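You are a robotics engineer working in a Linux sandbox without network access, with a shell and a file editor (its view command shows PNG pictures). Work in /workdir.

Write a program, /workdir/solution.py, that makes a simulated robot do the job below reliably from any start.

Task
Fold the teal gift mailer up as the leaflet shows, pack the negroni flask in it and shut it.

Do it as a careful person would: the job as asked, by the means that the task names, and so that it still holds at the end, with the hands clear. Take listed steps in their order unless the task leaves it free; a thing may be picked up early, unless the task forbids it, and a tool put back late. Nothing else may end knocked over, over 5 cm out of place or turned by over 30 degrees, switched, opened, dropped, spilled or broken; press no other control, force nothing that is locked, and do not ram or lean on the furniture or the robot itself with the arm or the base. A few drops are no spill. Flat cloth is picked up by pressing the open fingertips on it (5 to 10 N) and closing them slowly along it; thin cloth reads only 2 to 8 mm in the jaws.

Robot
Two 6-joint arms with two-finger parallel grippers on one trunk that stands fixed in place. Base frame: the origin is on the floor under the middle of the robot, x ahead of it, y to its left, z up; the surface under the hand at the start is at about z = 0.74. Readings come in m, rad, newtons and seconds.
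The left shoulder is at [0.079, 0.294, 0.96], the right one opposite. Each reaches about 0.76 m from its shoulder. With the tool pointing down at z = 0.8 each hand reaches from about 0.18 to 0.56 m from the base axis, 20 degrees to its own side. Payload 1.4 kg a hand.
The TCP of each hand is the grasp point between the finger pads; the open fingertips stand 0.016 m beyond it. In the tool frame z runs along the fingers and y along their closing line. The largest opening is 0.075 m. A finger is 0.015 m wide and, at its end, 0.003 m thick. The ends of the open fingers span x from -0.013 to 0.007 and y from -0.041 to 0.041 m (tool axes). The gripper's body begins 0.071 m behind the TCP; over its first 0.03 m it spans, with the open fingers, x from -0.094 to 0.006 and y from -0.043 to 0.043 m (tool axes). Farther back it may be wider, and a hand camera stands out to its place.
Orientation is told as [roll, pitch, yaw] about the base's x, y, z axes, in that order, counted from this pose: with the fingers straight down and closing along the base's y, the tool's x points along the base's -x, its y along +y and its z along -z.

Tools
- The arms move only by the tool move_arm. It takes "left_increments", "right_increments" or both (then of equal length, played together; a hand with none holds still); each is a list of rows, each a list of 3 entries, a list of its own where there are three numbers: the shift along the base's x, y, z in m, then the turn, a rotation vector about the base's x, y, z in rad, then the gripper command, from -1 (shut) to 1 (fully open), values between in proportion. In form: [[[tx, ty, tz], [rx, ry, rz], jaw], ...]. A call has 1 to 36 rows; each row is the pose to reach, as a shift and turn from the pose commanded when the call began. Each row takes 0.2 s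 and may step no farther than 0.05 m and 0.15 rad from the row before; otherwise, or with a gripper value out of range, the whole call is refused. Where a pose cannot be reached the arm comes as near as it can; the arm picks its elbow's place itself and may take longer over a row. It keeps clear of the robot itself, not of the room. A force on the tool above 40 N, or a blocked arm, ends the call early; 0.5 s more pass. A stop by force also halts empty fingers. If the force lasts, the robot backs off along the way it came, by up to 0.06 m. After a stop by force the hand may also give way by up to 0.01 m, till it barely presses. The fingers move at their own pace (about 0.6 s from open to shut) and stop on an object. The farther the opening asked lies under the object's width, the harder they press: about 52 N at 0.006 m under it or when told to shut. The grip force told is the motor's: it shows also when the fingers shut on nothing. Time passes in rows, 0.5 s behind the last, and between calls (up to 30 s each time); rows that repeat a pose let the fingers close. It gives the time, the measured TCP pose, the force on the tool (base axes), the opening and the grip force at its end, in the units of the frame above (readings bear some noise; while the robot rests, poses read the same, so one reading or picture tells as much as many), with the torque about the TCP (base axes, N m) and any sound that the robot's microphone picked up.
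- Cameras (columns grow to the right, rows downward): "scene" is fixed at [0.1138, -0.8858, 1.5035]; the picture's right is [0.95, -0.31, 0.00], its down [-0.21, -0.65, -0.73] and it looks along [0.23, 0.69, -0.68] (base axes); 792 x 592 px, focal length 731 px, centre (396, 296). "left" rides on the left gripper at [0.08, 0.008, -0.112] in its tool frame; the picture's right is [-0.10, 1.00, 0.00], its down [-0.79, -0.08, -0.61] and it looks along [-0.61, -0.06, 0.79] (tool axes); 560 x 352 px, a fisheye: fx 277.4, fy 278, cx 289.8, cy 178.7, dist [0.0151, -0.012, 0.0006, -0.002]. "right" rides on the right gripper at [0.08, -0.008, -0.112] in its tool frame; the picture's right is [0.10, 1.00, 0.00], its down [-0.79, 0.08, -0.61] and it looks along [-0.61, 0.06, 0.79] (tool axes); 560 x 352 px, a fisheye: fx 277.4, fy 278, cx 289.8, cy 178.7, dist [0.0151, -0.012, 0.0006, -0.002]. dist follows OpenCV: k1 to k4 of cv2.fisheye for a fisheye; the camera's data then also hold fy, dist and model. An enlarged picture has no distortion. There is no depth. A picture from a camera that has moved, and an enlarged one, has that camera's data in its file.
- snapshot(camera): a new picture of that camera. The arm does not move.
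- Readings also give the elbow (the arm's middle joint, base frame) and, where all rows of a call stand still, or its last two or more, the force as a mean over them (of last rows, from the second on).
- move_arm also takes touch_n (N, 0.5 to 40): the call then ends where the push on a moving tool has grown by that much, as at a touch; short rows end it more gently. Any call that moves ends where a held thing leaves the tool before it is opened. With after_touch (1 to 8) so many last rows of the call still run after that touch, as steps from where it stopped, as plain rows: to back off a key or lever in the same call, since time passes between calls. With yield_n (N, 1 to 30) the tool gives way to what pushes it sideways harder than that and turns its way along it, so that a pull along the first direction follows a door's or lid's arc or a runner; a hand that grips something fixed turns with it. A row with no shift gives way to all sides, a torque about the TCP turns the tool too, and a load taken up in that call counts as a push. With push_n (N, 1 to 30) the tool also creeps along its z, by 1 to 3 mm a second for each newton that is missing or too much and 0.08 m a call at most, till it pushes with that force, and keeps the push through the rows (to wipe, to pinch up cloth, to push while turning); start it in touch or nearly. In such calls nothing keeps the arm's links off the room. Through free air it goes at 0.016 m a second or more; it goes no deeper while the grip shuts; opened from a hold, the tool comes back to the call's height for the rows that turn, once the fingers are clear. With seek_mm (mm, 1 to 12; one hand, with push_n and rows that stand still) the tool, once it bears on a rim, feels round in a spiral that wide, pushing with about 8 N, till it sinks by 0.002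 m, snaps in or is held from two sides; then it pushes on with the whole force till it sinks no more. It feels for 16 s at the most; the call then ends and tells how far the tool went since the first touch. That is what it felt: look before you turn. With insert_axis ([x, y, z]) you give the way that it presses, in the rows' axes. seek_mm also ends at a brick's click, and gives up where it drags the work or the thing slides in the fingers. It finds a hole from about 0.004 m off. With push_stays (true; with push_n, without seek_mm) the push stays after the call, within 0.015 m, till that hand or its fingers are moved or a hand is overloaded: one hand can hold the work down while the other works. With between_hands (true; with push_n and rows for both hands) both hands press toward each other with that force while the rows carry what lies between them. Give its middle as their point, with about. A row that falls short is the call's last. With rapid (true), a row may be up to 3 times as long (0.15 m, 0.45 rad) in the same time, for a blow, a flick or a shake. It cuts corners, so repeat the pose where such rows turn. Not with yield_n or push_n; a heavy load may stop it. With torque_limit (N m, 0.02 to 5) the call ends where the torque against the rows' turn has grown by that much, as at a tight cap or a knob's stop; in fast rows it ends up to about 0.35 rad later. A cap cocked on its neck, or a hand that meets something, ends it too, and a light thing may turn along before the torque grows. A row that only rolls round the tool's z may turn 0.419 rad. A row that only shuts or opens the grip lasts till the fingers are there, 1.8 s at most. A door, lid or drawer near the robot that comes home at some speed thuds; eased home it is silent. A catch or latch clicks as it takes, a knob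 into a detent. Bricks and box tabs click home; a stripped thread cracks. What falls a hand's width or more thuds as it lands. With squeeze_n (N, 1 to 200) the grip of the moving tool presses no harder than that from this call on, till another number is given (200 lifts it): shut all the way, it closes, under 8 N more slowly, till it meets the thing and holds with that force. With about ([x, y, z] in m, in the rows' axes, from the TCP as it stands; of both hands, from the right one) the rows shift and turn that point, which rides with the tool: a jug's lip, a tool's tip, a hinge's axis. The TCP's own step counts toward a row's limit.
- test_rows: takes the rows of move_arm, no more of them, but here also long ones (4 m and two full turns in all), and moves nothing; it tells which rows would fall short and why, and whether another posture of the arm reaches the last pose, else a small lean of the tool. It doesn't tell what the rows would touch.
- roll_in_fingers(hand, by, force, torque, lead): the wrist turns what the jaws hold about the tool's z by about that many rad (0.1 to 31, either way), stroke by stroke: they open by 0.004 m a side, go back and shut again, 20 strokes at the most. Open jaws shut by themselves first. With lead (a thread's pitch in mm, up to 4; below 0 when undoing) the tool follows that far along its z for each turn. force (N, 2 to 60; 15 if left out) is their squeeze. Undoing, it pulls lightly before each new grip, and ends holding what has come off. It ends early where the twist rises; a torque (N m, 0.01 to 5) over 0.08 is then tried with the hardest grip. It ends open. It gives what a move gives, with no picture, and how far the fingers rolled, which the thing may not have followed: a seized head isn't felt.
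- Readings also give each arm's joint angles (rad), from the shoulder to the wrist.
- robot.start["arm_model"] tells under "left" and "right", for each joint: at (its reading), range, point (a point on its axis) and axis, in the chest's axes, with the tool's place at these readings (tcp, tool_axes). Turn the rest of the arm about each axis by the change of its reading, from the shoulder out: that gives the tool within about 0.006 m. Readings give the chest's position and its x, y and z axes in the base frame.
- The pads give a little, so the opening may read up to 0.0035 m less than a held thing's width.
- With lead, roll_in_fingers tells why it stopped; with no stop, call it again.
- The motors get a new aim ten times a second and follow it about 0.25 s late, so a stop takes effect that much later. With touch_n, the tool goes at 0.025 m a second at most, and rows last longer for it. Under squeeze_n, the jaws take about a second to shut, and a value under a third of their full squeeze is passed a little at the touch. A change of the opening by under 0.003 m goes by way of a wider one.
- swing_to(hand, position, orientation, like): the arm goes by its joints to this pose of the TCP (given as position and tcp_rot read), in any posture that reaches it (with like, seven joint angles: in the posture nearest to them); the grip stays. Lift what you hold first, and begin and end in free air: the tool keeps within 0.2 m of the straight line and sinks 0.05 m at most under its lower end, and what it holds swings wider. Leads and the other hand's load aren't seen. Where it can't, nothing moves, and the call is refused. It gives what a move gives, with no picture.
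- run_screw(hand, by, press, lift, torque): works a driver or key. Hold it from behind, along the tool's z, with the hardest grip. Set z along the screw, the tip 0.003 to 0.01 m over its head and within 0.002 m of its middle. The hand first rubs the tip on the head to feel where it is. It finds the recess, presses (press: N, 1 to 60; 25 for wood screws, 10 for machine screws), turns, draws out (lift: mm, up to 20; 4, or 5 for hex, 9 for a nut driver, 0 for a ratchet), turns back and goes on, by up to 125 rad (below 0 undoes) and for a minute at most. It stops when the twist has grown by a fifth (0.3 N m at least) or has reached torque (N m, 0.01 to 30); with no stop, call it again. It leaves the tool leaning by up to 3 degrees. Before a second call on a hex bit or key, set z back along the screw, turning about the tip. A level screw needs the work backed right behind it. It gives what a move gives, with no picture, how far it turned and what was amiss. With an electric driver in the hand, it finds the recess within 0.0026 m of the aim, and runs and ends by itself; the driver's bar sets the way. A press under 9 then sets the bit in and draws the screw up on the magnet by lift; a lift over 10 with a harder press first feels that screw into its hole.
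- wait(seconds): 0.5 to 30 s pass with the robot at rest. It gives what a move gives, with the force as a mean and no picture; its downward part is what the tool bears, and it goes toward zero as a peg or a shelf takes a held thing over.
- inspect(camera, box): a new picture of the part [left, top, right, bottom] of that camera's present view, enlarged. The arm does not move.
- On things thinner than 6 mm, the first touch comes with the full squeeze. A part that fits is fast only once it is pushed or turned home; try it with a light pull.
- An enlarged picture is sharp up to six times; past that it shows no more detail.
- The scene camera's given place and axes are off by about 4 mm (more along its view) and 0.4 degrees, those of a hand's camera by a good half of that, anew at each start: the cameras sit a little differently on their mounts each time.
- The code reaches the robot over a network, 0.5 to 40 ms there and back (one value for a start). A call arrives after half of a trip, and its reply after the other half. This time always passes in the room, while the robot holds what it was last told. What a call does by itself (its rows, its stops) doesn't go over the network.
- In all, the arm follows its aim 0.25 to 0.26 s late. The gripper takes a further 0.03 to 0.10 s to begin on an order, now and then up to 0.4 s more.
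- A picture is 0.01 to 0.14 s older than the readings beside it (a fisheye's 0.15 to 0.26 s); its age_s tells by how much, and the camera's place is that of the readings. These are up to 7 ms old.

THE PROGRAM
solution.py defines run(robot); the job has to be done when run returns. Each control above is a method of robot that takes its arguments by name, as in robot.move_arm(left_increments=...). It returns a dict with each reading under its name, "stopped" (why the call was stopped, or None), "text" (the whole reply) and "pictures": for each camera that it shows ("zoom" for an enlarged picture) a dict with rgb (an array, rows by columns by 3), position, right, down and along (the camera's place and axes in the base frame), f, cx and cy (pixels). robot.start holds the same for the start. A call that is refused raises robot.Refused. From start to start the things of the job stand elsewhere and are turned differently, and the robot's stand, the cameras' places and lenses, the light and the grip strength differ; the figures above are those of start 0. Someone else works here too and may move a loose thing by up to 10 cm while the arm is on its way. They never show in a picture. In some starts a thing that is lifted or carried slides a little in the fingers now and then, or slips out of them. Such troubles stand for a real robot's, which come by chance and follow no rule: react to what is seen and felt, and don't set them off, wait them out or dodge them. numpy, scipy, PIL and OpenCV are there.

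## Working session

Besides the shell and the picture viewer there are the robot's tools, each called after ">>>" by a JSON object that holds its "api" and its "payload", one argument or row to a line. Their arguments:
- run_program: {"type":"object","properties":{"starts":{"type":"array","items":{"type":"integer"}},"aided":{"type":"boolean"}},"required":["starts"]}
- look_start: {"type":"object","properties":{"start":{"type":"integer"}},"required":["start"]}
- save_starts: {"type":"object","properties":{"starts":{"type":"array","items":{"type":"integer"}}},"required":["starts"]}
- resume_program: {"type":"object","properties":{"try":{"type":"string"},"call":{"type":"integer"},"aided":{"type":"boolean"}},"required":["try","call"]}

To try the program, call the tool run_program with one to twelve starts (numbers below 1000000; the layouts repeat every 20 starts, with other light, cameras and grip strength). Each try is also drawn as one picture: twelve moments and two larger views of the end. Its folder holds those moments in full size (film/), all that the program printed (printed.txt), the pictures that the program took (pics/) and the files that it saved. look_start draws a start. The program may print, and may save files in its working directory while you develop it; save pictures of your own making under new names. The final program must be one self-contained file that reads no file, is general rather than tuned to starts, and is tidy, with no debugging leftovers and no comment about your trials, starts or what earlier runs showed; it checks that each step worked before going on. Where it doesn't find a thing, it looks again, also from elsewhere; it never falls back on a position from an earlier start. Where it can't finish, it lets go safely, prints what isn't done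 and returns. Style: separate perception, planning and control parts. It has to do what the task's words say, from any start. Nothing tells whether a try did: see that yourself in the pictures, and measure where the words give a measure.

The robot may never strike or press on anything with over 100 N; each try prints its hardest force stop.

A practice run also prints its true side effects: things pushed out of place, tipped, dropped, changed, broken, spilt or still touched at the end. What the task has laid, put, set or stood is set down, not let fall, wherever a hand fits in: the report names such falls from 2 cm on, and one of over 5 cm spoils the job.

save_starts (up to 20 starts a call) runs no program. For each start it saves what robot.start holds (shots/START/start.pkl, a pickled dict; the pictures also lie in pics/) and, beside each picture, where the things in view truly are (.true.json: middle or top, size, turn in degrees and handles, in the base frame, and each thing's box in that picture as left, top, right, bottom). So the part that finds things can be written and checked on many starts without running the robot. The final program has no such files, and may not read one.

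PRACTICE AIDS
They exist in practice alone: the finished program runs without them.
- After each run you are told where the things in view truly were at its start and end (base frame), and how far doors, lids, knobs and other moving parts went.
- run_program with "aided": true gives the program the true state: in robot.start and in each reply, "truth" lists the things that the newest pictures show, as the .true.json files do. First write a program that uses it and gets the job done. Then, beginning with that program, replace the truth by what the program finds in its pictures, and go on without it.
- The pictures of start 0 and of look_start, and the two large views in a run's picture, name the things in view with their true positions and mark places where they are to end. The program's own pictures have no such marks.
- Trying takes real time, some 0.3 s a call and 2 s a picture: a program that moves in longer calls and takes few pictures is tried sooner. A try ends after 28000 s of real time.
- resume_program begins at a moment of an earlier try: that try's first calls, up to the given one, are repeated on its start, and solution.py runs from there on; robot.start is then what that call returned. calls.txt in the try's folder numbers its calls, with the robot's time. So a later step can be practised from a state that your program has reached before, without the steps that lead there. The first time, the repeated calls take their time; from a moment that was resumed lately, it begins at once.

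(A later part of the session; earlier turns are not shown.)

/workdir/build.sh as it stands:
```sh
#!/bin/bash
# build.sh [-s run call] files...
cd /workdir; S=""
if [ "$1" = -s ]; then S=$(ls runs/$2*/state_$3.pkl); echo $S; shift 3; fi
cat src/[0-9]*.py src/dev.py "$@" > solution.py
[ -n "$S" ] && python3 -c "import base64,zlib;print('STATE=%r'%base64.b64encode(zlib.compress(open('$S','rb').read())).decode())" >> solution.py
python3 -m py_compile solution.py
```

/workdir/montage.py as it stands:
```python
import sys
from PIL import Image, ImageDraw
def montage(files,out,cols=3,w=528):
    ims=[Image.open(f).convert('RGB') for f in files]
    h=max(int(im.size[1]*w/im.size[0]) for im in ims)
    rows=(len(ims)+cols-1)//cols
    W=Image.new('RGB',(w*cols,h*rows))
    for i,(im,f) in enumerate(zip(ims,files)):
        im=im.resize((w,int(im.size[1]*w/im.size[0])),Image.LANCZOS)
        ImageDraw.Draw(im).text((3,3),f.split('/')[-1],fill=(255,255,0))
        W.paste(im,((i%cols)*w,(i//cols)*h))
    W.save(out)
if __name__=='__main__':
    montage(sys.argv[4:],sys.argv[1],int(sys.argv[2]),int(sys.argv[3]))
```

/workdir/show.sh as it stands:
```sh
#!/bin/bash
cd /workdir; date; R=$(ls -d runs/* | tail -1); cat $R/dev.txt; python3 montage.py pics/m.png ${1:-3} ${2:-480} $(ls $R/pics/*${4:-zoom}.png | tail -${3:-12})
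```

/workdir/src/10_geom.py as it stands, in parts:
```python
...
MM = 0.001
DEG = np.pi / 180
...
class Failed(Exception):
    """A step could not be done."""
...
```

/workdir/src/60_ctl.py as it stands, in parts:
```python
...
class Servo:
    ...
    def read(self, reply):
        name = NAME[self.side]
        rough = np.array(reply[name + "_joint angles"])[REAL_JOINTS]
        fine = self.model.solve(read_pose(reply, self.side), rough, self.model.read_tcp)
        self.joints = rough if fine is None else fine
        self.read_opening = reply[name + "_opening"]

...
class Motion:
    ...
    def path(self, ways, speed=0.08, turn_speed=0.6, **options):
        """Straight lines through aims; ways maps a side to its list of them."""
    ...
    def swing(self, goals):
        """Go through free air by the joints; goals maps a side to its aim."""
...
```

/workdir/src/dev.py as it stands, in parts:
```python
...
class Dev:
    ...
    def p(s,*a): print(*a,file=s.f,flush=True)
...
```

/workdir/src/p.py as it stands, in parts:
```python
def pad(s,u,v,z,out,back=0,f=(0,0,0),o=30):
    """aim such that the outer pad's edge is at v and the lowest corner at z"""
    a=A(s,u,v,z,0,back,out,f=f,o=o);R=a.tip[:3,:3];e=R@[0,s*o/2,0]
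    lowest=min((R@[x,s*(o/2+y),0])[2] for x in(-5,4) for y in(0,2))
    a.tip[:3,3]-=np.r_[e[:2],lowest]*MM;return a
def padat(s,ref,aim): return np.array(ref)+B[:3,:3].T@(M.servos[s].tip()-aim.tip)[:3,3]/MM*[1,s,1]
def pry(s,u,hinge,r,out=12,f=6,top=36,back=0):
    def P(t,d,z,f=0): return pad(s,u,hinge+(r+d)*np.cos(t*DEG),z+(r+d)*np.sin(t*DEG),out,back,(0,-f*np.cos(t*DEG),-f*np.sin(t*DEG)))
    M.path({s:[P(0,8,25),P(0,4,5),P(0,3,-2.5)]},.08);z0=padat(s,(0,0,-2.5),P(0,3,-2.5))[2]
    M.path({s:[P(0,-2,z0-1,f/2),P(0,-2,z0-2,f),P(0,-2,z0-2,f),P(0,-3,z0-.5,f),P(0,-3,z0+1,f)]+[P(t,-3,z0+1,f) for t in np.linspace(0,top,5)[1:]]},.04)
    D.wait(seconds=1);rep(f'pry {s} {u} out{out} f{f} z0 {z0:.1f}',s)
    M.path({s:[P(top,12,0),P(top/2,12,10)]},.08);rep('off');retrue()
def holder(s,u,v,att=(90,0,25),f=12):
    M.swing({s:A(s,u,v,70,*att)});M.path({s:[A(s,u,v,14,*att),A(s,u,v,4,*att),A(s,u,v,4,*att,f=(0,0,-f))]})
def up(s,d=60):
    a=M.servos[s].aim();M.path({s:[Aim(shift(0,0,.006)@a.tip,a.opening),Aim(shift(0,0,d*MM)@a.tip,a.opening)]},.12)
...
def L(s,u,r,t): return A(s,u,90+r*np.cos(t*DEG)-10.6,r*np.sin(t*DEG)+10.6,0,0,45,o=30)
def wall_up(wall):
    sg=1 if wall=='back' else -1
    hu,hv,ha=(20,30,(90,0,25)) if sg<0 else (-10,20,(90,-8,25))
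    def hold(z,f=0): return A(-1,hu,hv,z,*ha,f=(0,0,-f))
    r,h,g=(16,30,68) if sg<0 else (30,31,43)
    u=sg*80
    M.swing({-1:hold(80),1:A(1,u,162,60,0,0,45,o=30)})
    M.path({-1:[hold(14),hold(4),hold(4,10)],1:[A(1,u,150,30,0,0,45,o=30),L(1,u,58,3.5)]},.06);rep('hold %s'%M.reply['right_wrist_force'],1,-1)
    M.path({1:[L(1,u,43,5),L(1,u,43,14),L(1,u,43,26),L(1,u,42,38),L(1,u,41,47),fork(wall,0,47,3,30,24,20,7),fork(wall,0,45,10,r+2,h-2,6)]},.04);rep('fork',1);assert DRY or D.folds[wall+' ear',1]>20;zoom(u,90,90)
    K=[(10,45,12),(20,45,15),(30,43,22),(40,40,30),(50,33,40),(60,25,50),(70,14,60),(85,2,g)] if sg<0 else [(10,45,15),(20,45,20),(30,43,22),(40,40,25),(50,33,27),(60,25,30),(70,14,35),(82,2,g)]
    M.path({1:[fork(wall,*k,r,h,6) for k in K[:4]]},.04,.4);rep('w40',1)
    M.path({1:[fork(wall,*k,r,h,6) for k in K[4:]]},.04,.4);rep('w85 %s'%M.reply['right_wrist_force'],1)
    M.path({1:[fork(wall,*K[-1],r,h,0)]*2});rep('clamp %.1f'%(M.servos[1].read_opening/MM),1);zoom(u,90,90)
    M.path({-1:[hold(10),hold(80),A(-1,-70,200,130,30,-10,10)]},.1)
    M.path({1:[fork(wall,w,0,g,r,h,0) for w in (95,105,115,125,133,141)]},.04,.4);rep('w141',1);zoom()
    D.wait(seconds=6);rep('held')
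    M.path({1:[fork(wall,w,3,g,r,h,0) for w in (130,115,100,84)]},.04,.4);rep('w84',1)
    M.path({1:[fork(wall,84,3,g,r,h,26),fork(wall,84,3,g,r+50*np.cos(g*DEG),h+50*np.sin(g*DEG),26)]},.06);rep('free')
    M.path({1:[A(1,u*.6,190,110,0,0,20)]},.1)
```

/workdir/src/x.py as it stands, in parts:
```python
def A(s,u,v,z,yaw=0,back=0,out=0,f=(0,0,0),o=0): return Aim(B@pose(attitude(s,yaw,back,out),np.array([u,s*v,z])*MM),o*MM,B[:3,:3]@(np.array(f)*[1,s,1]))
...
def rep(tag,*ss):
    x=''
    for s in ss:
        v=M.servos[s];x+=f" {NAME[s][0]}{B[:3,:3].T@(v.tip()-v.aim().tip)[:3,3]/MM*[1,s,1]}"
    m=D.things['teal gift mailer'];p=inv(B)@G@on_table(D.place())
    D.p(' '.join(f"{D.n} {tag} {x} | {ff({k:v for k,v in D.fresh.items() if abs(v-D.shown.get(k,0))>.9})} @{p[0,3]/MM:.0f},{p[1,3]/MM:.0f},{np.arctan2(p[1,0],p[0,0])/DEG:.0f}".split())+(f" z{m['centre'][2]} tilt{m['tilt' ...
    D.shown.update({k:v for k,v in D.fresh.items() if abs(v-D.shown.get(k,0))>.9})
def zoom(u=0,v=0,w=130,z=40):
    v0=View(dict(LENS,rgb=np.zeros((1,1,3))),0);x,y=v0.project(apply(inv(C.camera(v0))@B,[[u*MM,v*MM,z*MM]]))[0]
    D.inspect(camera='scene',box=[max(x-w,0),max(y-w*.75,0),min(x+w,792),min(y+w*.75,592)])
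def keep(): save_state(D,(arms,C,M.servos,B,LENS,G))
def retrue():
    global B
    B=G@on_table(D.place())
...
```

```bash
cd /workdir; ./show.sh 4 400 16
```

```text
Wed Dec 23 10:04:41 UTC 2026
64 touch [-3.   4.8 -2.7] [0.6, 1.8, 12.7] [-2.3, -2.3, 26.0] 30.0 
66 seat [-1.5 -4.5 -1.9] [-2.1, 9.0, 7.3] [-2.2, -3.0, 26.3] 30.5 
68 2 [-1.  -4.5 -0.5] [0.9, 5.5, -2.2] [-1.9, -2.8, 26.8] 30.5 Lfear=0.4
70 5 [-1.3 -4.7  1. ] [2.2, 5.6, -2.5] [-1.5, -3.7, 26.3] 30.5 Lfear=2.4
72 9 [-1.1 -5.   5.1] [-0.5, 6.2, -2.6] [-1.4, -4.1, 26.4] 30.5 Lfear=6.9
74 14 [-1.4 -5.1  8.3] [1.0, 5.6, -1.8] [-2.3, -4.1, 27.2] 30.5 Lfear=11
76 20 [-1.6 -6.4 13. ] [0.9, 6.9, -1.4] [-2.0, -3.4, 26.3] 30.8 Lfear=16
78 28 [-1.7 -8.4 19.2] [0.4, 7.2, -1.3] [-2.1, -3.7, 25.9] 30.5 Lfear=24
85 touch [-3.   4.8 -2.3] [-2.2, 2.0, 10.2] [-2.5, -1.6, 23.0] 30.0 
87 seat [-2.4 -6.3 -1.5] [-2.4, 9.2, 6.6] [-2.0, -1.8, 23.2] 30.8 
89 2 [-2.2 -6.2 -0. ] [4.8, 6.5, 0.4] [-1.9, -2.7, 23.8] 30.8 
91 5 [-2.  -6.3  0.5] [4.3, 6.1, -3.0] [-2.4, -2.3, 23.4] 30.8 
93 9 [-2.2 -6.7  6.3] [-1.5, 7.7, -1.4] [-2.1, -1.7, 22.6] 30.8 Lbear=7.1
95 14 [-2.1 -7.5 10.6] [-0.6, 9.1, -0.3] [-2.4, -2.1, 23.5] 30.8 Lbear=12
97 20 [-2.4 -7.6 11.1] [5.5, 6.2, -1.0] [-2.0, -1.6, 24.2] 30.8 Lbear=13
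99 28 [-2.3 -9.2 18.8] [-1.6, 6.9, -0.7] [-1.8, -2.1, 23.6] 30.5 Lbear=22
```

View /workdir/pics/m.png

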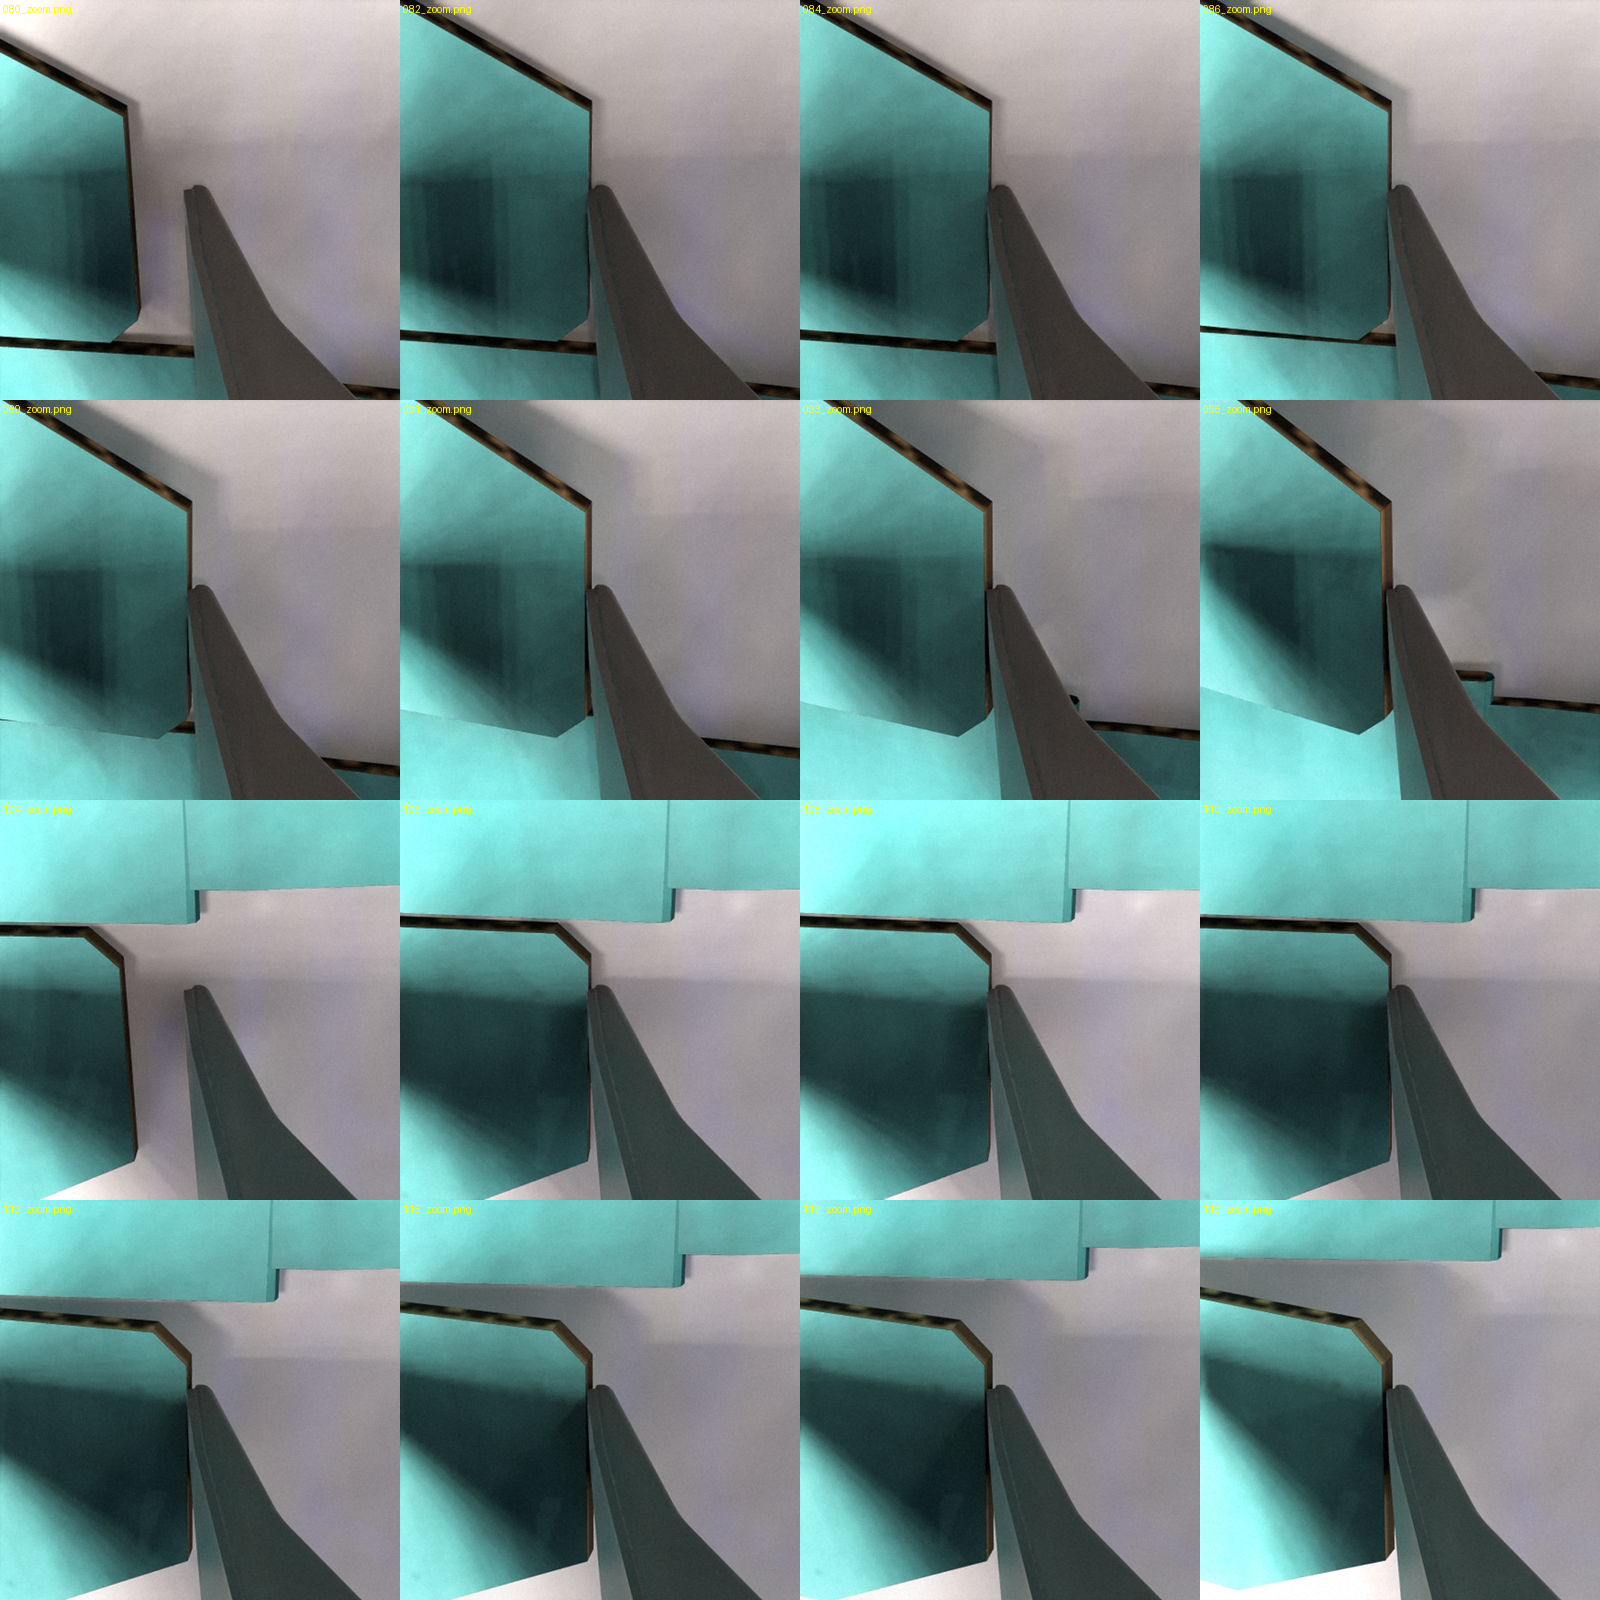

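```bash
cd /workdir; python3 - <<'E'
s=open('src/p.py').read()
a=s.index('def pry');b=s.index('def holder')
s=s[:a]+'''def pry(s,u,hinge,r,out=12,f=11,top=38,back=0):
    def P(t,d,z,f=0): return pad(s,u,hinge+(r+d)*np.cos(t*DEG),z+(r+d)*np.sin(t*DEG),out,back,(0,-f*np.cos(t*DEG),-f*np.sin(t*DEG)))
    for k in range(3):
        M.path({s:[P(0,10,25),P(0,4,5),P(0,3,-4)]},.08);z0=padat(s,(0,0,0),P(0,0,0))[2]
        M.path({s:[P(0,-4,z0-1,f/2),P(0,-4,z0-1.5,f),P(0,-4,z0-1.5,f)]},.04);seat=padat(s,(0,0,0),P(0,0,z0))
        M.path({s:[P(t,-4,z0,f) for t in (1,2,*np.linspace(0,top,5)[1:])]},.04)
        e=padat(s,(0,0,0),P(top,-4,z0));rep(f'pry z0 {z0:.1f} seat {seat} o {M.servos[s].read_opening/MM:.1f}',s)
        if e[1]>-6: D.wait(seconds=1.5)
        M.path({s:[P(top,6,z0+2),P(top-4,16,z0)]},.06);rep('off')
        if e[1]>-6: return
    raise Failed('pry')
'''+s[b:]
a=s.index("    hu,hv,ha=");b=s.index("    M.path({1:[L(1,u,43,5)")
s=s[:a]+'''    r,h,g=(16,30,68) if sg<0 else (30,31,43)
    u=sg*76
    M.swing({1:pad(1,u,150,40,12)});holder(-1,*((-30,30,(90,0,25)) if sg<0 else (22,20,(90,-22,22))),f=11)
    pry(1,u,90,51)
    M.path({1:[L(1,u,64,14),L(1,u,58,4)]},.06);rep('low',1)
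'''+s[b:]
s=s.replace("M.path({-1:[hold(10),hold(80),A(-1,-70,200,130,30,-10,10)]},.1)","up(-1,75);park(-1)").replace("def wall_up","def park(s): M.swing({s:A(s,-70,260,150,0,-10,10)})\ndef wall_up").replace(">20;zoom(u,90,90)",">20")
open('src/p.py','w').write(s)
E
cat > src/e6.py <<'E'
def experiment():
    wall_up('front');retrue();keep()
    wall_up('back');zoom();D.wait(seconds=10);rep('end');retrue();keep()
E
./build.sh -s 009 59 src/x.py src/p.py src/e6.py; timeout 250 python3 dry.py | tail
```

```text
runs/009_start0/state_59.pkl
76 M.path({1:[fork(wall,w,0,g,r,h,0) for w in (95,105 [((room, 1), 3)]
dry done
```

>>> {"api": "resume_program", "payload": {
  "try": "009_start0",
  "call": 59,
  "aided": true
}}

```text
start 0: the program ran to its end; ended at 128 s after 35 calls; force stops 1, the hardest at 40 N; side effects: gift is still touched; gift left back ear is still touched; picture: runs/036_start0/film.png
truly, at the start (base frame, m): teal gift mailer middle [0.29, -0.026, 0.741], turned -94.0 degrees; negroni flask middle [0.45, 0.341, 0.753], turned 97.0 degrees; teal gift mailer inside top [0.294, -0.026, 0.743], turned -94.0 degrees; teal gift mailer left inner wall middle [0.303, 0.156, 0.741], turned to 0.0 degrees (shut 90.0, open 0.0); teal gift mailer left wall top middle [0.301, 0.126, 0.741], turned to 0.0 degrees (shut 90.0, open 0.0); teal gift mailer left outer wall middle [0.299, 0.095, 0.741], turned to -0.0 degrees (shut 90.0, open 0.0); teal gift mailer left back ear middle [0.378, 0.082, 0.741], turned to 0.0 degrees (shut 90.0, open 0.0); teal gift mailer right outer wall middle [0.282, -0.146, 0.741], turned to -0.0 degrees (shut 90.0, open 0.0); teal gift mailer right front ear middle [0.203, -0.133, 0.741], turned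 to -0.0 degrees (shut 90.0, open 0.0); teal gift mailer front wall middle [0.209, -0.02, 0.741], turned to 0.0 degrees (shut 90.0, open 0.0); teal gift mailer left front ear middle [0.218, 0.093, 0.741], turned to -0.0 degrees (shut 90.0, open 0.0); teal gift mailer right wall top middle [0.28, -0.177, 0.741], turned to 0.0 degrees (shut 90.0, open 0.0); teal gift mailer left lid wing middle [0.459, 0.065, 0.741], turned to 0.0 degrees (shut 90.0, open 0.0); teal gift mailer right back ear middle [0.363, -0.144, 0.741], turned to 0.0 degrees (shut 90.0, open 0.0); teal gift mailer back wall middle [0.372, -0.031, 0.741], turned to -0.0 degrees (shut 90.0, open 0.0); teal gift mailer right inner wall middle [0.278, -0.207, 0.741], turned to 0.0 degrees (shut 90.0, open 0.0)
truly, at the end (base frame, m): teal gift mailer middle [0.379, -0.012, 0.743], turned -89.0 degrees; negroni flask middle [0.45, 0.341, 0.753], turned 97.0 degrees; teal gift mailer inside top [0.383, -0.012, 0.744], turned -89.0 degrees; teal gift mailer left back ear middle [0.457, 0.094, 0.764], turned to 47.3 degrees (shut 90.0, open 0.0); teal gift mailer back wall middle [0.461, -0.011, 0.745], turned to 4.3 degrees (shut 90.0, open 0.0); teal gift mailer left outer wall middle [0.378, 0.109, 0.745], turned to 0.4 degrees (shut 90.0, open 0.0); teal gift mailer left wall top middle [0.377, 0.14, 0.746], turned to 0.8 degrees (shut 90.0, open 0.0); teal gift mailer front wall middle [0.318, -0.013, 0.769], turned to 75.6 degrees (shut 90.0, open 0.0); teal gift mailer left inner wall middle [0.377, 0.17, 0.747], turned to 0.9 degrees (shut 90.0, open 0.0); teal gift mailer right outer wall middle [0.38, -0.133, 0.742], turned to 1.0 degrees (shut 90.0, open 0.0); teal gift mailer left lid wing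 middle [0.54, 0.091, 0.751], turned to 0.1 degrees (shut 90.0, open 0.0); teal gift mailer right back ear middle [0.46, -0.125, 0.744], turned to 1.1 degrees (shut 90.0, open 0.0); teal gift mailer right front ear middle [0.319, -0.127, 0.766], turned to -1.3 degrees (shut 90.0, open 0.0); teal gift mailer left front ear middle [0.324, 0.099, 0.772], turned to 17.6 degrees (shut 90.0, open 0.0); teal gift mailer right wall top middle [0.381, -0.164, 0.742], turned to 0.6 degrees (shut 90.0, open 0.0); teal gift mailer lid middle [0.54, -0.011, 0.75], turned to -1.4 degrees (shut 90.0, open 0.0)
truly, parts that move: teal gift mailer left inner wall turns from 90 (shut) to 0 (open) degrees: 0 at the start, 0 to 4.5 on the way, 0.9 at the end; teal gift mailer left wall top turns from 90 (shut) to 0 (open) degrees: 0 at the start, 0 to 5.6 on the way, 0.8 at the end; teal gift mailer left outer wall turns from 90 (shut) to 0 (open) degrees: -0 at the start, -13.2 to 0.4 on the way, 0.4 at the end; teal gift mailer left back ear turns from 90 (shut) to 0 (open) degrees: 0 at the start, 0 to 47.3 on the way, 47.3 at the end; teal gift mailer right outer wall turns from 90 (shut) to 0 (open) degrees: -0 at the start, -0 to 4.2 on the way, 1 at the end; teal gift mailer right front ear turns from 90 (shut) to 0 (open) degrees: -0 at the start, -3.6 to -0 on the way, -1.3 at the end; teal gift mailer front wall turns from 90 (shut) to 0 (open) degrees: 0 at the start, 0 to 131.2 on the way, 75.6 at the end; teal gift mailer left front ear turns from 90 (shut) to 0 (open) degrees: -0 at the start, -0 to 49 on the way, 17.6 at the end
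```

```bash
cd /workdir; ./show.sh 5 320 5
```

```text
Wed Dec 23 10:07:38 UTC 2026
66 pry z0 -2.6 seat [-1.6 -4.4 0.9] o 30.5 l[-1.5 2.4 -0.2] | Lfear=33 @0,0,-0
68 off | Lfear=13 @0,0,-0
69 low l[-2.9 2.9 -1.6] | @0,0,-0
70 fork l[-8.1 2.7 -3.6] | Lfear=39 @0,1,-0
71 w40 l[-1.2 5.1 -5.9] | Lfear=46 front=16 @-2,4,2
72 w85 [-2.9, -4.7, 29.9] l[-22.1 -1.2 0.1] | Lfear=49 front=55 Rfear=-1.1 Router=4.2 Rbear=3.8 @-13,12,16 z0.748 tilt4
73 clamp 12.6 l[-21.7 -1. 0.2] | @-13,12,16 z0.748 tilt4
77 w141 l[ 8.6 -5.1 -1. ] | Lfear=8.7 Louter=-13 Ltop=5.6 Linner=4.5 front=130 back=4.0 Rtop=1.0 lid=1.4 Router=1.4 @45,-14,8 z0.753 tilt6
79 held | Lfear=7.2 Louter=-12 front=131 @40,-14,7 z0.754 tilt7
80 w84 l[-4.1 2.5 -1. ] | Lfear=6.1 Louter=-3.2 Ltop=1.3 Linner=1.3 front=77 back=2.2 @-2,-11,3 z0.765 tilt8
81 free | Lfear=18 Louter=-0.1 back=-0.1 Router=0.0 Rbear=1.2 @0,-12,3
== checkpoint 82
88 pry z0 -1.7 seat [-1. -5.8 0.8] o 30.5 l[ 0.5 3. -4.5] | Lbear=27 lid=0.0 @4,1,-0
90 off | Lbear=9.7 @5,1,-0
91 low l[-1. 1.6 -1.4] | @5,1,-0
92 fork l[ 5.3 1. -3.4] | Lbear=41 @5,1,-0
  !! 93 move_arm ['stopped in row 7 (right hand): the force on the tool passed its limit at 40 N (the readings are from after the stop); the commanded pose is now the measured one']
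Traceback (most recent call last):
  File "solution.py", line 736, in run
    experiment()
    ~~~~~~~~~~^^
  File "solution.py", line 789, in experiment
    wall_up('back');zoom();D.wait(seconds=10);rep('end');retrue();keep()
    ~~~~~~~^^^^^^^^
  File "solution.py", line 778, in wall_up
    M.path({1:[fork(wall,*k,r,h,6) for k in K[:4]]},.04,.4);rep('w40',1)
    ~~~~~~^^^^^^^^^^^^^^^^^^^^^^^^^^^^^^^^^^^^^^^^^^^^^^^^^
<run_path>.Failed: an arm was stopped on its way
```

View /workdir/pics/m.png

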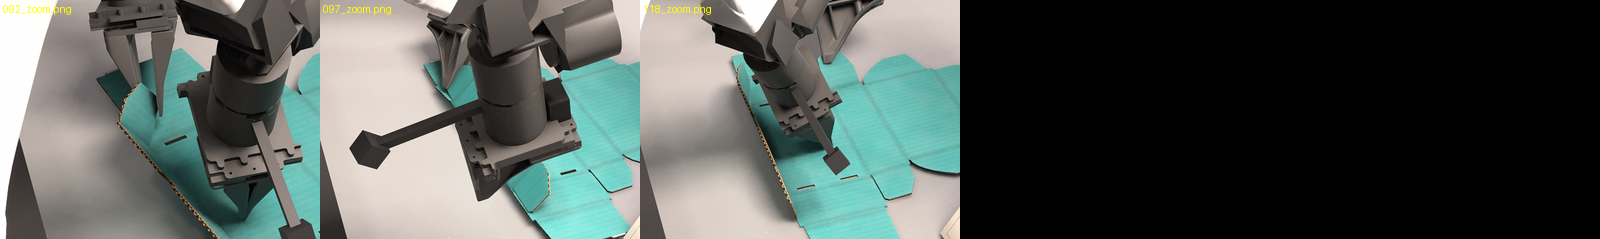

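```bash
cd /workdir; ls; wc -l src/*; cat src/10_geom.py src/20_arm.py src/30_card.py
```

```text
__pycache__
a1.py
a2.py
a3.py
a4.py
a5.py
a6.py
a7.py
build.sh
cal1.pkl
dry.py
geo.py
lay.pkl
lay.py
montage.py
pics
rect.py
runs
s1.py
shots
show.sh
solution.py
src
start0
t1.py
t2.py
tool.py
   83 src/10_geom.py
  168 src/20_arm.py
   92 src/30_card.py
  154 src/40_see.py
  176 src/60_ctl.py
   31 src/base0.py
   64 src/card0.py
   39 src/dev.py
   31 src/e1.py
   34 src/e2.py
   22 src/e3.py
   18 src/e4.py
   20 src/e5.py
    3 src/e6.py
   10 src/e7.py
   46 src/p.py
   28 src/x.py
 1019 total
import pickle
import time

import cv2
import numpy as np
from scipy.spatial import ConvexHull
from scipy.spatial.transform import Rotation

# =============================================================================
# Geometry
# =============================================================================

MM = 0.001
DEG = np.pi / 180
TABLE_Z = 0.74
LEFT, RIGHT = 1, -1
SIDES = (LEFT, RIGHT)
NAME = {LEFT: "left", RIGHT: "right"}
DOWN = np.diag([-1.0, 1.0, -1.0])


class Failed(Exception):
    """A step could not be done."""


def rotv(vector):
    return cv2.Rodrigues(np.asarray(vector, float))[0]


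def logr(matrix):
    return Rotation.from_matrix(matrix).as_rotvec()


def pose(rotation, position):
    out = np.eye(4)
    out[:3, :3] = rotation
    out[:3, 3] = position
    return out


def shift(x, y, z):
    return pose(np.eye(3), (x, y, z))


def inv(frame):
    return pose(frame[:3, :3].T, -frame[:3, :3].T @ frame[:3, 3])


def apply(frame, points):
    return np.asarray(points) @ frame[:3, :3].T + frame[:3, 3]


def delta(six):
    return pose(rotv(six[3:]), six[:3])


def undelta(frame):
    return np.r_[frame[:3, 3], logr(frame[:3, :3])]


def gap(goal, now):
    """Shift and turn, in base axes, that lead from one pose to another."""
    return np.r_[goal[:3, 3] - now[:3, 3], logr(goal[:3, :3] @ now[:3, :3].T)]


def blend(a, b, part):
    step = gap(b, a) * part
    return pose(rotv(step[3:]) @ a[:3, :3], a[:3, 3] + step[:3])


def on_table(place):
    """Frame of a thing that lies on the table at (x, y, yaw)."""
    return pose(rotv((0, 0, place[2])), (place[0], place[1], TABLE_Z))


def wrap(angle, period=2 * np.pi):
    return (angle + period / 2) % period - period / 2


def cross(a, b):
    return a[..., [1, 2, 0]] * b[..., [2, 0, 1]] - a[..., [2, 0, 1]] * b[..., [1, 2, 0]]


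# =============================================================================
# Model of an arm and its hand
# =============================================================================

TIP = shift(0, 0, 0.016)
REAL_JOINTS = [0, 1, 3, 4, 5, 6]


class ArmModel:
    """Kinematics as read from the motors, and as corrected by the cameras.

    The correction holds: joint zeros (6), sag of the joints under gravity (6),
    seat of the arm (6) and seat of the hand's camera (6).
    """

    SPREAD = np.r_[[0.02, 0.03, 0.03, 0.05, 0.05, 0.05], [1e-5, 0.002, 0.003, 0.02, 0.02, 0.02],
                   [0.012] * 3, [0.025] * 3, [0.002] * 3, [0.004] * 3]

    def __init__(self, start, side):
        given = start["arm_model"][NAME[side]]
        chest = pose(np.array(start["chest axes"]).T, start["chest position"])
        self.side = side
        self.rest = np.array(given["at"])[REAL_JOINTS]
        self.low, self.high = np.array(given["range"])[REAL_JOINTS].T
        self.points = apply(chest, given["point"])[REAL_JOINTS]
        axes = np.array(given["axis"])[REAL_JOINTS] @ chest[:3, :3].T
        self.axes = axes / np.linalg.norm(axes, axis=1)[:, None]
        self.tool = pose(rotv(logr(chest[:3, :3] @ np.array(given["tool_axes"]).T)),
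                         apply(chest, given["tcp"]))
        self.mount = inv(read_pose(start, side)) @ camera_pose(start["pictures"][NAME[side]])
        self.correction = np.zeros(len(self.SPREAD))

    def chain(self, joints):
        """Read TCP pose, and each joint's axis and a point on it."""
        turn, offset = np.eye(3), np.zeros(3)
        axes, points = np.empty((6, 3)), np.empty((6, 3))
        for i, angle in enumerate(joints - self.rest):
            axes[i] = turn @ self.axes[i]
            points[i] = turn @ self.points[i] + offset
            turn = turn @ rotv(self.axes[i] * angle)
            offset = points[i] - turn @ self.points[i]
        return pose(turn, offset) @ self.tool, axes, points

    def read_tcp(self, joints):
        return self.chain(joints)[0]

    def jacobian(self, joints):
        tcp, axes, points = self.chain(joints)
        return np.vstack([cross(axes, (tcp @ TIP)[:3, 3] - points).T, axes.T])

    def tip(self, joints, correction=None):
        """Where the end of the shut fingers truly is."""
        fix = self.correction if correction is None else correction
        tcp, axes, points = self.chain(joints)
        load = -10 * cross(axes, apply(tcp, (-0.044, 0, -0.13)) - points)[:, 2]
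        seat = shift(*self.points[0])
        return (seat @ delta(fix[12:18]) @ inv(seat)
                @ self.read_tcp(joints + fix[:6] + fix[6:12] * load) @ TIP)

    def camera(self, joints, correction=None):
        fix = self.correction if correction is None else correction
        return self.tip(joints, fix) @ inv(TIP) @ self.mount @ delta(fix[18:])

    def solve(self, goal, seed=None, forward=None):
        """Joint angles that bring the fingertips to the goal, or None."""
        forward = forward or self.tip
        if seed is None:
            way = goal[:3, 3] - self.points[0]
            swing = -self.side * np.arctan2(way[1], way[0])
            yaw = np.arctan2(-goal[0, 1] - goal[1, 0], goal[1, 1] - goal[0, 0])
            seed = [swing, 0.6, 1.6, 0.9, np.pi / 2, wrap(swing + self.side * yaw)]
        joints = np.array(seed, float)
        for _ in range(30):
            miss = gap(goal, forward(joints))
            if np.abs(miss).max() < 2e-5:
                return joints
            jac = self.jacobian(joints)
            step = jac.T @ np.linalg.solve(jac @ jac.T + 1e-5 * np.eye(6), miss)
            joints += step * min(1, 0.4 / np.abs(step).max())
        return None

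    def room(self, joints):
        """Distance (rad) from the joints' ends and from a stretched elbow."""
        if joints is None:
            return -1.0
        return min((joints - self.low).min(), (self.high - joints).min(), joints[2] - 0.4)


def read_pose(reply, side):
    turn = Rotation.from_euler("xyz", reply[NAME[side] + "_tcp_rot"]).as_matrix()
    return pose(turn @ DOWN, reply[NAME[side] + "_position"])


def camera_pose(picture):
    axes = np.array([picture["right"], picture["down"], picture["along"]]).T
    return pose(rotv(logr(axes)), picture["position"])


class Solid:
    """A convex body, with points spread along its edges."""

    def __init__(self, corners, spacing=0.004):
        self.corners = np.array(corners, float)
        hull = ConvexHull(self.corners)
        self.planes = np.unique(hull.equations.round(6), axis=0)
        points = [self.corners]
        for face, neighbours in enumerate(hull.neighbors):
            for skip, other in enumerate(neighbours):
                if other > face and hull.equations[face, :3] @ hull.equations[other, :3] < 0.999:
                    a, b = self.corners[np.delete(hull.simplices[face], skip)]
                    points.append(np.linspace(a, b, int(np.linalg.norm(b - a) / spacing) + 2)[1:-1])
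        self.points = np.vstack(points)
        self.middle = self.corners.mean(0)
        self.radius = np.linalg.norm(self.corners - self.middle, axis=1).max()

    def distance(self, points):
        return (points @ self.planes[:, :3].T + self.planes[:, 3]).max(1)

    def hides(self, eye, points, margin=0.0):
        """Which of the lines from the eye to the points pass through the body."""
        start = self.planes[:, :3] @ eye + self.planes[:, 3] - margin
        rate = (points - eye) @ self.planes[:, :3].T + 1e-12
        at = -start / rate
        return np.where(rate < 0, at, 0).max(1) < np.where(rate > 0, at, 1).min(1)


def loft(*sections, spacing=0.004):
    """Solid through rectangles (z, x0, x1, y0, y1), given in mm."""
    return Solid([np.array([x, y, z]) * MM for z, x0, x1, y0, y1 in sections
                  for x in (x0, x1) for y in (y0, y1)], spacing)


FINGER_SECTIONS = [(0, -7, 6, 0, 3), (-25, -26, 7, 0, 6.5), (-58, -50, 8, 1.5, 15),
                   (-75, -94, 8, 2.5, 20), (-85, -94, 8, 3, 21)]
FINGER = {s: [loft(*[(z, x0, x1, s * y0, s * y1) for z, x0, x1, y0, y1 in pair])
              for pair in zip(FINGER_SECTIONS, FINGER_SECTIONS[1:])] for s in SIDES}
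HAND_BODY = {
    "rail": loft((-85, -98, 12, -50, 50), (-112, -98, 12, -50, 50), spacing=0.008),
    "motor": loft((-112, -90, -14, -30, 30), (-220, -76, -12, -32, 32), spacing=0.008),
    "camera": loft((-113, 64, 100, -21, 21), (-150, 64, 100, -21, 21), spacing=0.008),
    "bracket": loft((-125, -14, 70, -12, 12), (-150, -14, 70, -12, 12), spacing=0.008)}
FULL_OPENING = 0.075


def hand_solids(tip, opening):
    """The parts of a hand: name -> (solid, frame)."""
    parts = {name: (solid, tip) for name, solid in HAND_BODY.items()}
    for s in SIDES:
        for i, solid in enumerate(FINGER[s]):
            parts["finger", s, i] = (solid, tip @ shift(0, s * opening / 2, 0))
    return parts


def clearances(these, those, within=0.02):
    """Distances of the pairs of parts that are near each other."""
    found = {}
    for name, (a, at_a) in these.items():
        middle, back = apply(at_a, a.middle), inv(at_a)
        for other, (b, at_b) in those.items():
            if np.linalg.norm(middle - apply(at_b, b.middle)) < a.radius + b.radius + within:
                b_in_a = back @ at_b
                distance = min(a.distance(apply(b_in_a, b.points)).min(),
                               b.distance(apply(inv(b_in_a), a.points)).min())
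                if distance < within:
                    found[name, other] = distance
    return found


# =============================================================================
# Model of the mailer
#
# Its frame lies under the middle of its floor: u toward the lid, v to the left.
# =============================================================================

THICK = 0.0026


class Panel:
    """A stiff piece of the blank; outline and hinge are in mm, as it lies flat."""

    def __init__(self, parent, hinge, axis, outline):
        self.parent = parent
        self.hinge = np.r_[np.array(hinge) * MM, THICK / 2]
        self.axis = np.r_[axis, 0.0]
        if cv2.contourArea(np.float32(outline), True) < 0:
            outline = outline[::-1]
        self.outline = np.array(outline) * MM
        self.solid = Solid([(u, v, z) for u, v in self.outline for z in (0, THICK)])

    def covers(self, point):
        return cv2.pointPolygonTest(np.float32(self.outline / MM), tuple(point / MM), False) >= 0


def make_panels():
    def mirrored(half):
        return half + [(u, -v) for u, v in half[::-1]]

    panels = {
        "floor": Panel(None, (0, 0), (1, 0), mirrored([(-54, 93.2), (54, 93.2)])),
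        "front": Panel("floor", (-54, 0), (0, 1), mirrored(
            [(-99, 0.1), (-100.4, 5.2), (-104.2, 9.1), (-109.6, 10.5), (-109.6, 90.8), (-54, 90.8)])),
        "back": Panel("floor", (54, 0), (0, -1), mirrored([(54, 90.8), (109, 90.8)])),
        "lid": Panel("back", (109, 0), (0, -1), mirrored([(109, 83.3), (215, 83.3)])),
        "flap": Panel("lid", (213.5, 0), (0, -1), mirrored(
            [(213.5, 78.1), (244, 78.1), (251.3, 76), (258.3, 71.6), (262.6, 64.6), (264.7, 57)]))}
    ear = [(57.7, 90), (57.7, 137), (61.5, 141), (92, 141), (105.6, 117), (108, 90)]
    beside = [
        ("front ear", "front", 90, [(-u, v) for u, v in ear]),
        ("back ear", "back", 90, ear),
        ("wing", "lid", 82, [(113, 82), (114.3, 90), (117.7, 98), (125, 107.2), (138, 117.5),
                             (157.5, 129), (192.5, 129), (209.3, 82)]),
        ("outer", "floor", 93.2, [(-54.5, 93.2), (-55.8, 99), (-55.8, 149.8), (55.8, 149.8),
                                  (55.8, 99), (54.5, 93.2)]),
        ("top", "outer", 148.3, [(-51.8, 148.3), (-51.5, 155.2), (51.5, 155.2), (51.8, 148.3)]),
        ("inner", "top", 155.2, [(-51.5, 155.2), (-48.7, 209.8), (-39, 209.8), (-37, 212.8),
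                                 (-20, 212.8), (-18, 209.8), (18, 209.8), (20, 212.8), (37, 212.8),
                                 (39, 209.8), (48.7, 209.8), (51.5, 155.2)])]
    for s in SIDES:
        for name, parent, hinge, outline in beside:
            panels[name, s] = Panel(parent if parent in panels else (parent, s), (0, s * hinge),
                                    (s, 0), [(u, s * v) for u, v in outline])
    return panels


PANELS = make_panels()


def panel_frames(folds, frame=np.eye(4)):
    """Where each panel lies when the creases are folded by these angles (degrees)."""
    frames = {}
    for name, panel in PANELS.items():
        turn = rotv(panel.axis * folds.get(name, 0.0) * DEG)
        frames[name] = frames.get(panel.parent, frame) @ pose(turn, panel.hinge - turn @ panel.hinge)
    return frames


def card_solids(folds, frame):
    return {name: (PANELS[name].solid, at) for name, at in panel_frames(folds, frame).items()}


def edge_samples(panel, spacing=0.004):
    """Points along a panel's outline, each with the way out of the panel."""
    for a, b in zip(panel.outline, np.roll(panel.outline, -1, 0)):
        length = np.linalg.norm(b - a)
        if length > 0.006 and max(abs(a[1]), abs(b[1])) < 0.211:
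            count = int(length / spacing)
            for part in (np.arange(count) + 0.5) / count:
                yield a + part * (b - a), np.array([b[1] - a[1], a[0] - b[0]]) / length


def flat_outline():
    rim = [(np.r_[point, THICK], np.r_[out, 0]) for panel in PANELS.values()
           for point, out in edge_samples(panel)
           if not any(other.covers(point + 0.006 * out) for other in PANELS.values())]
    return np.array([point for point, _ in rim]), np.array([out for _, out in rim])


RIM, RIM_OUT = flat_outline()
```

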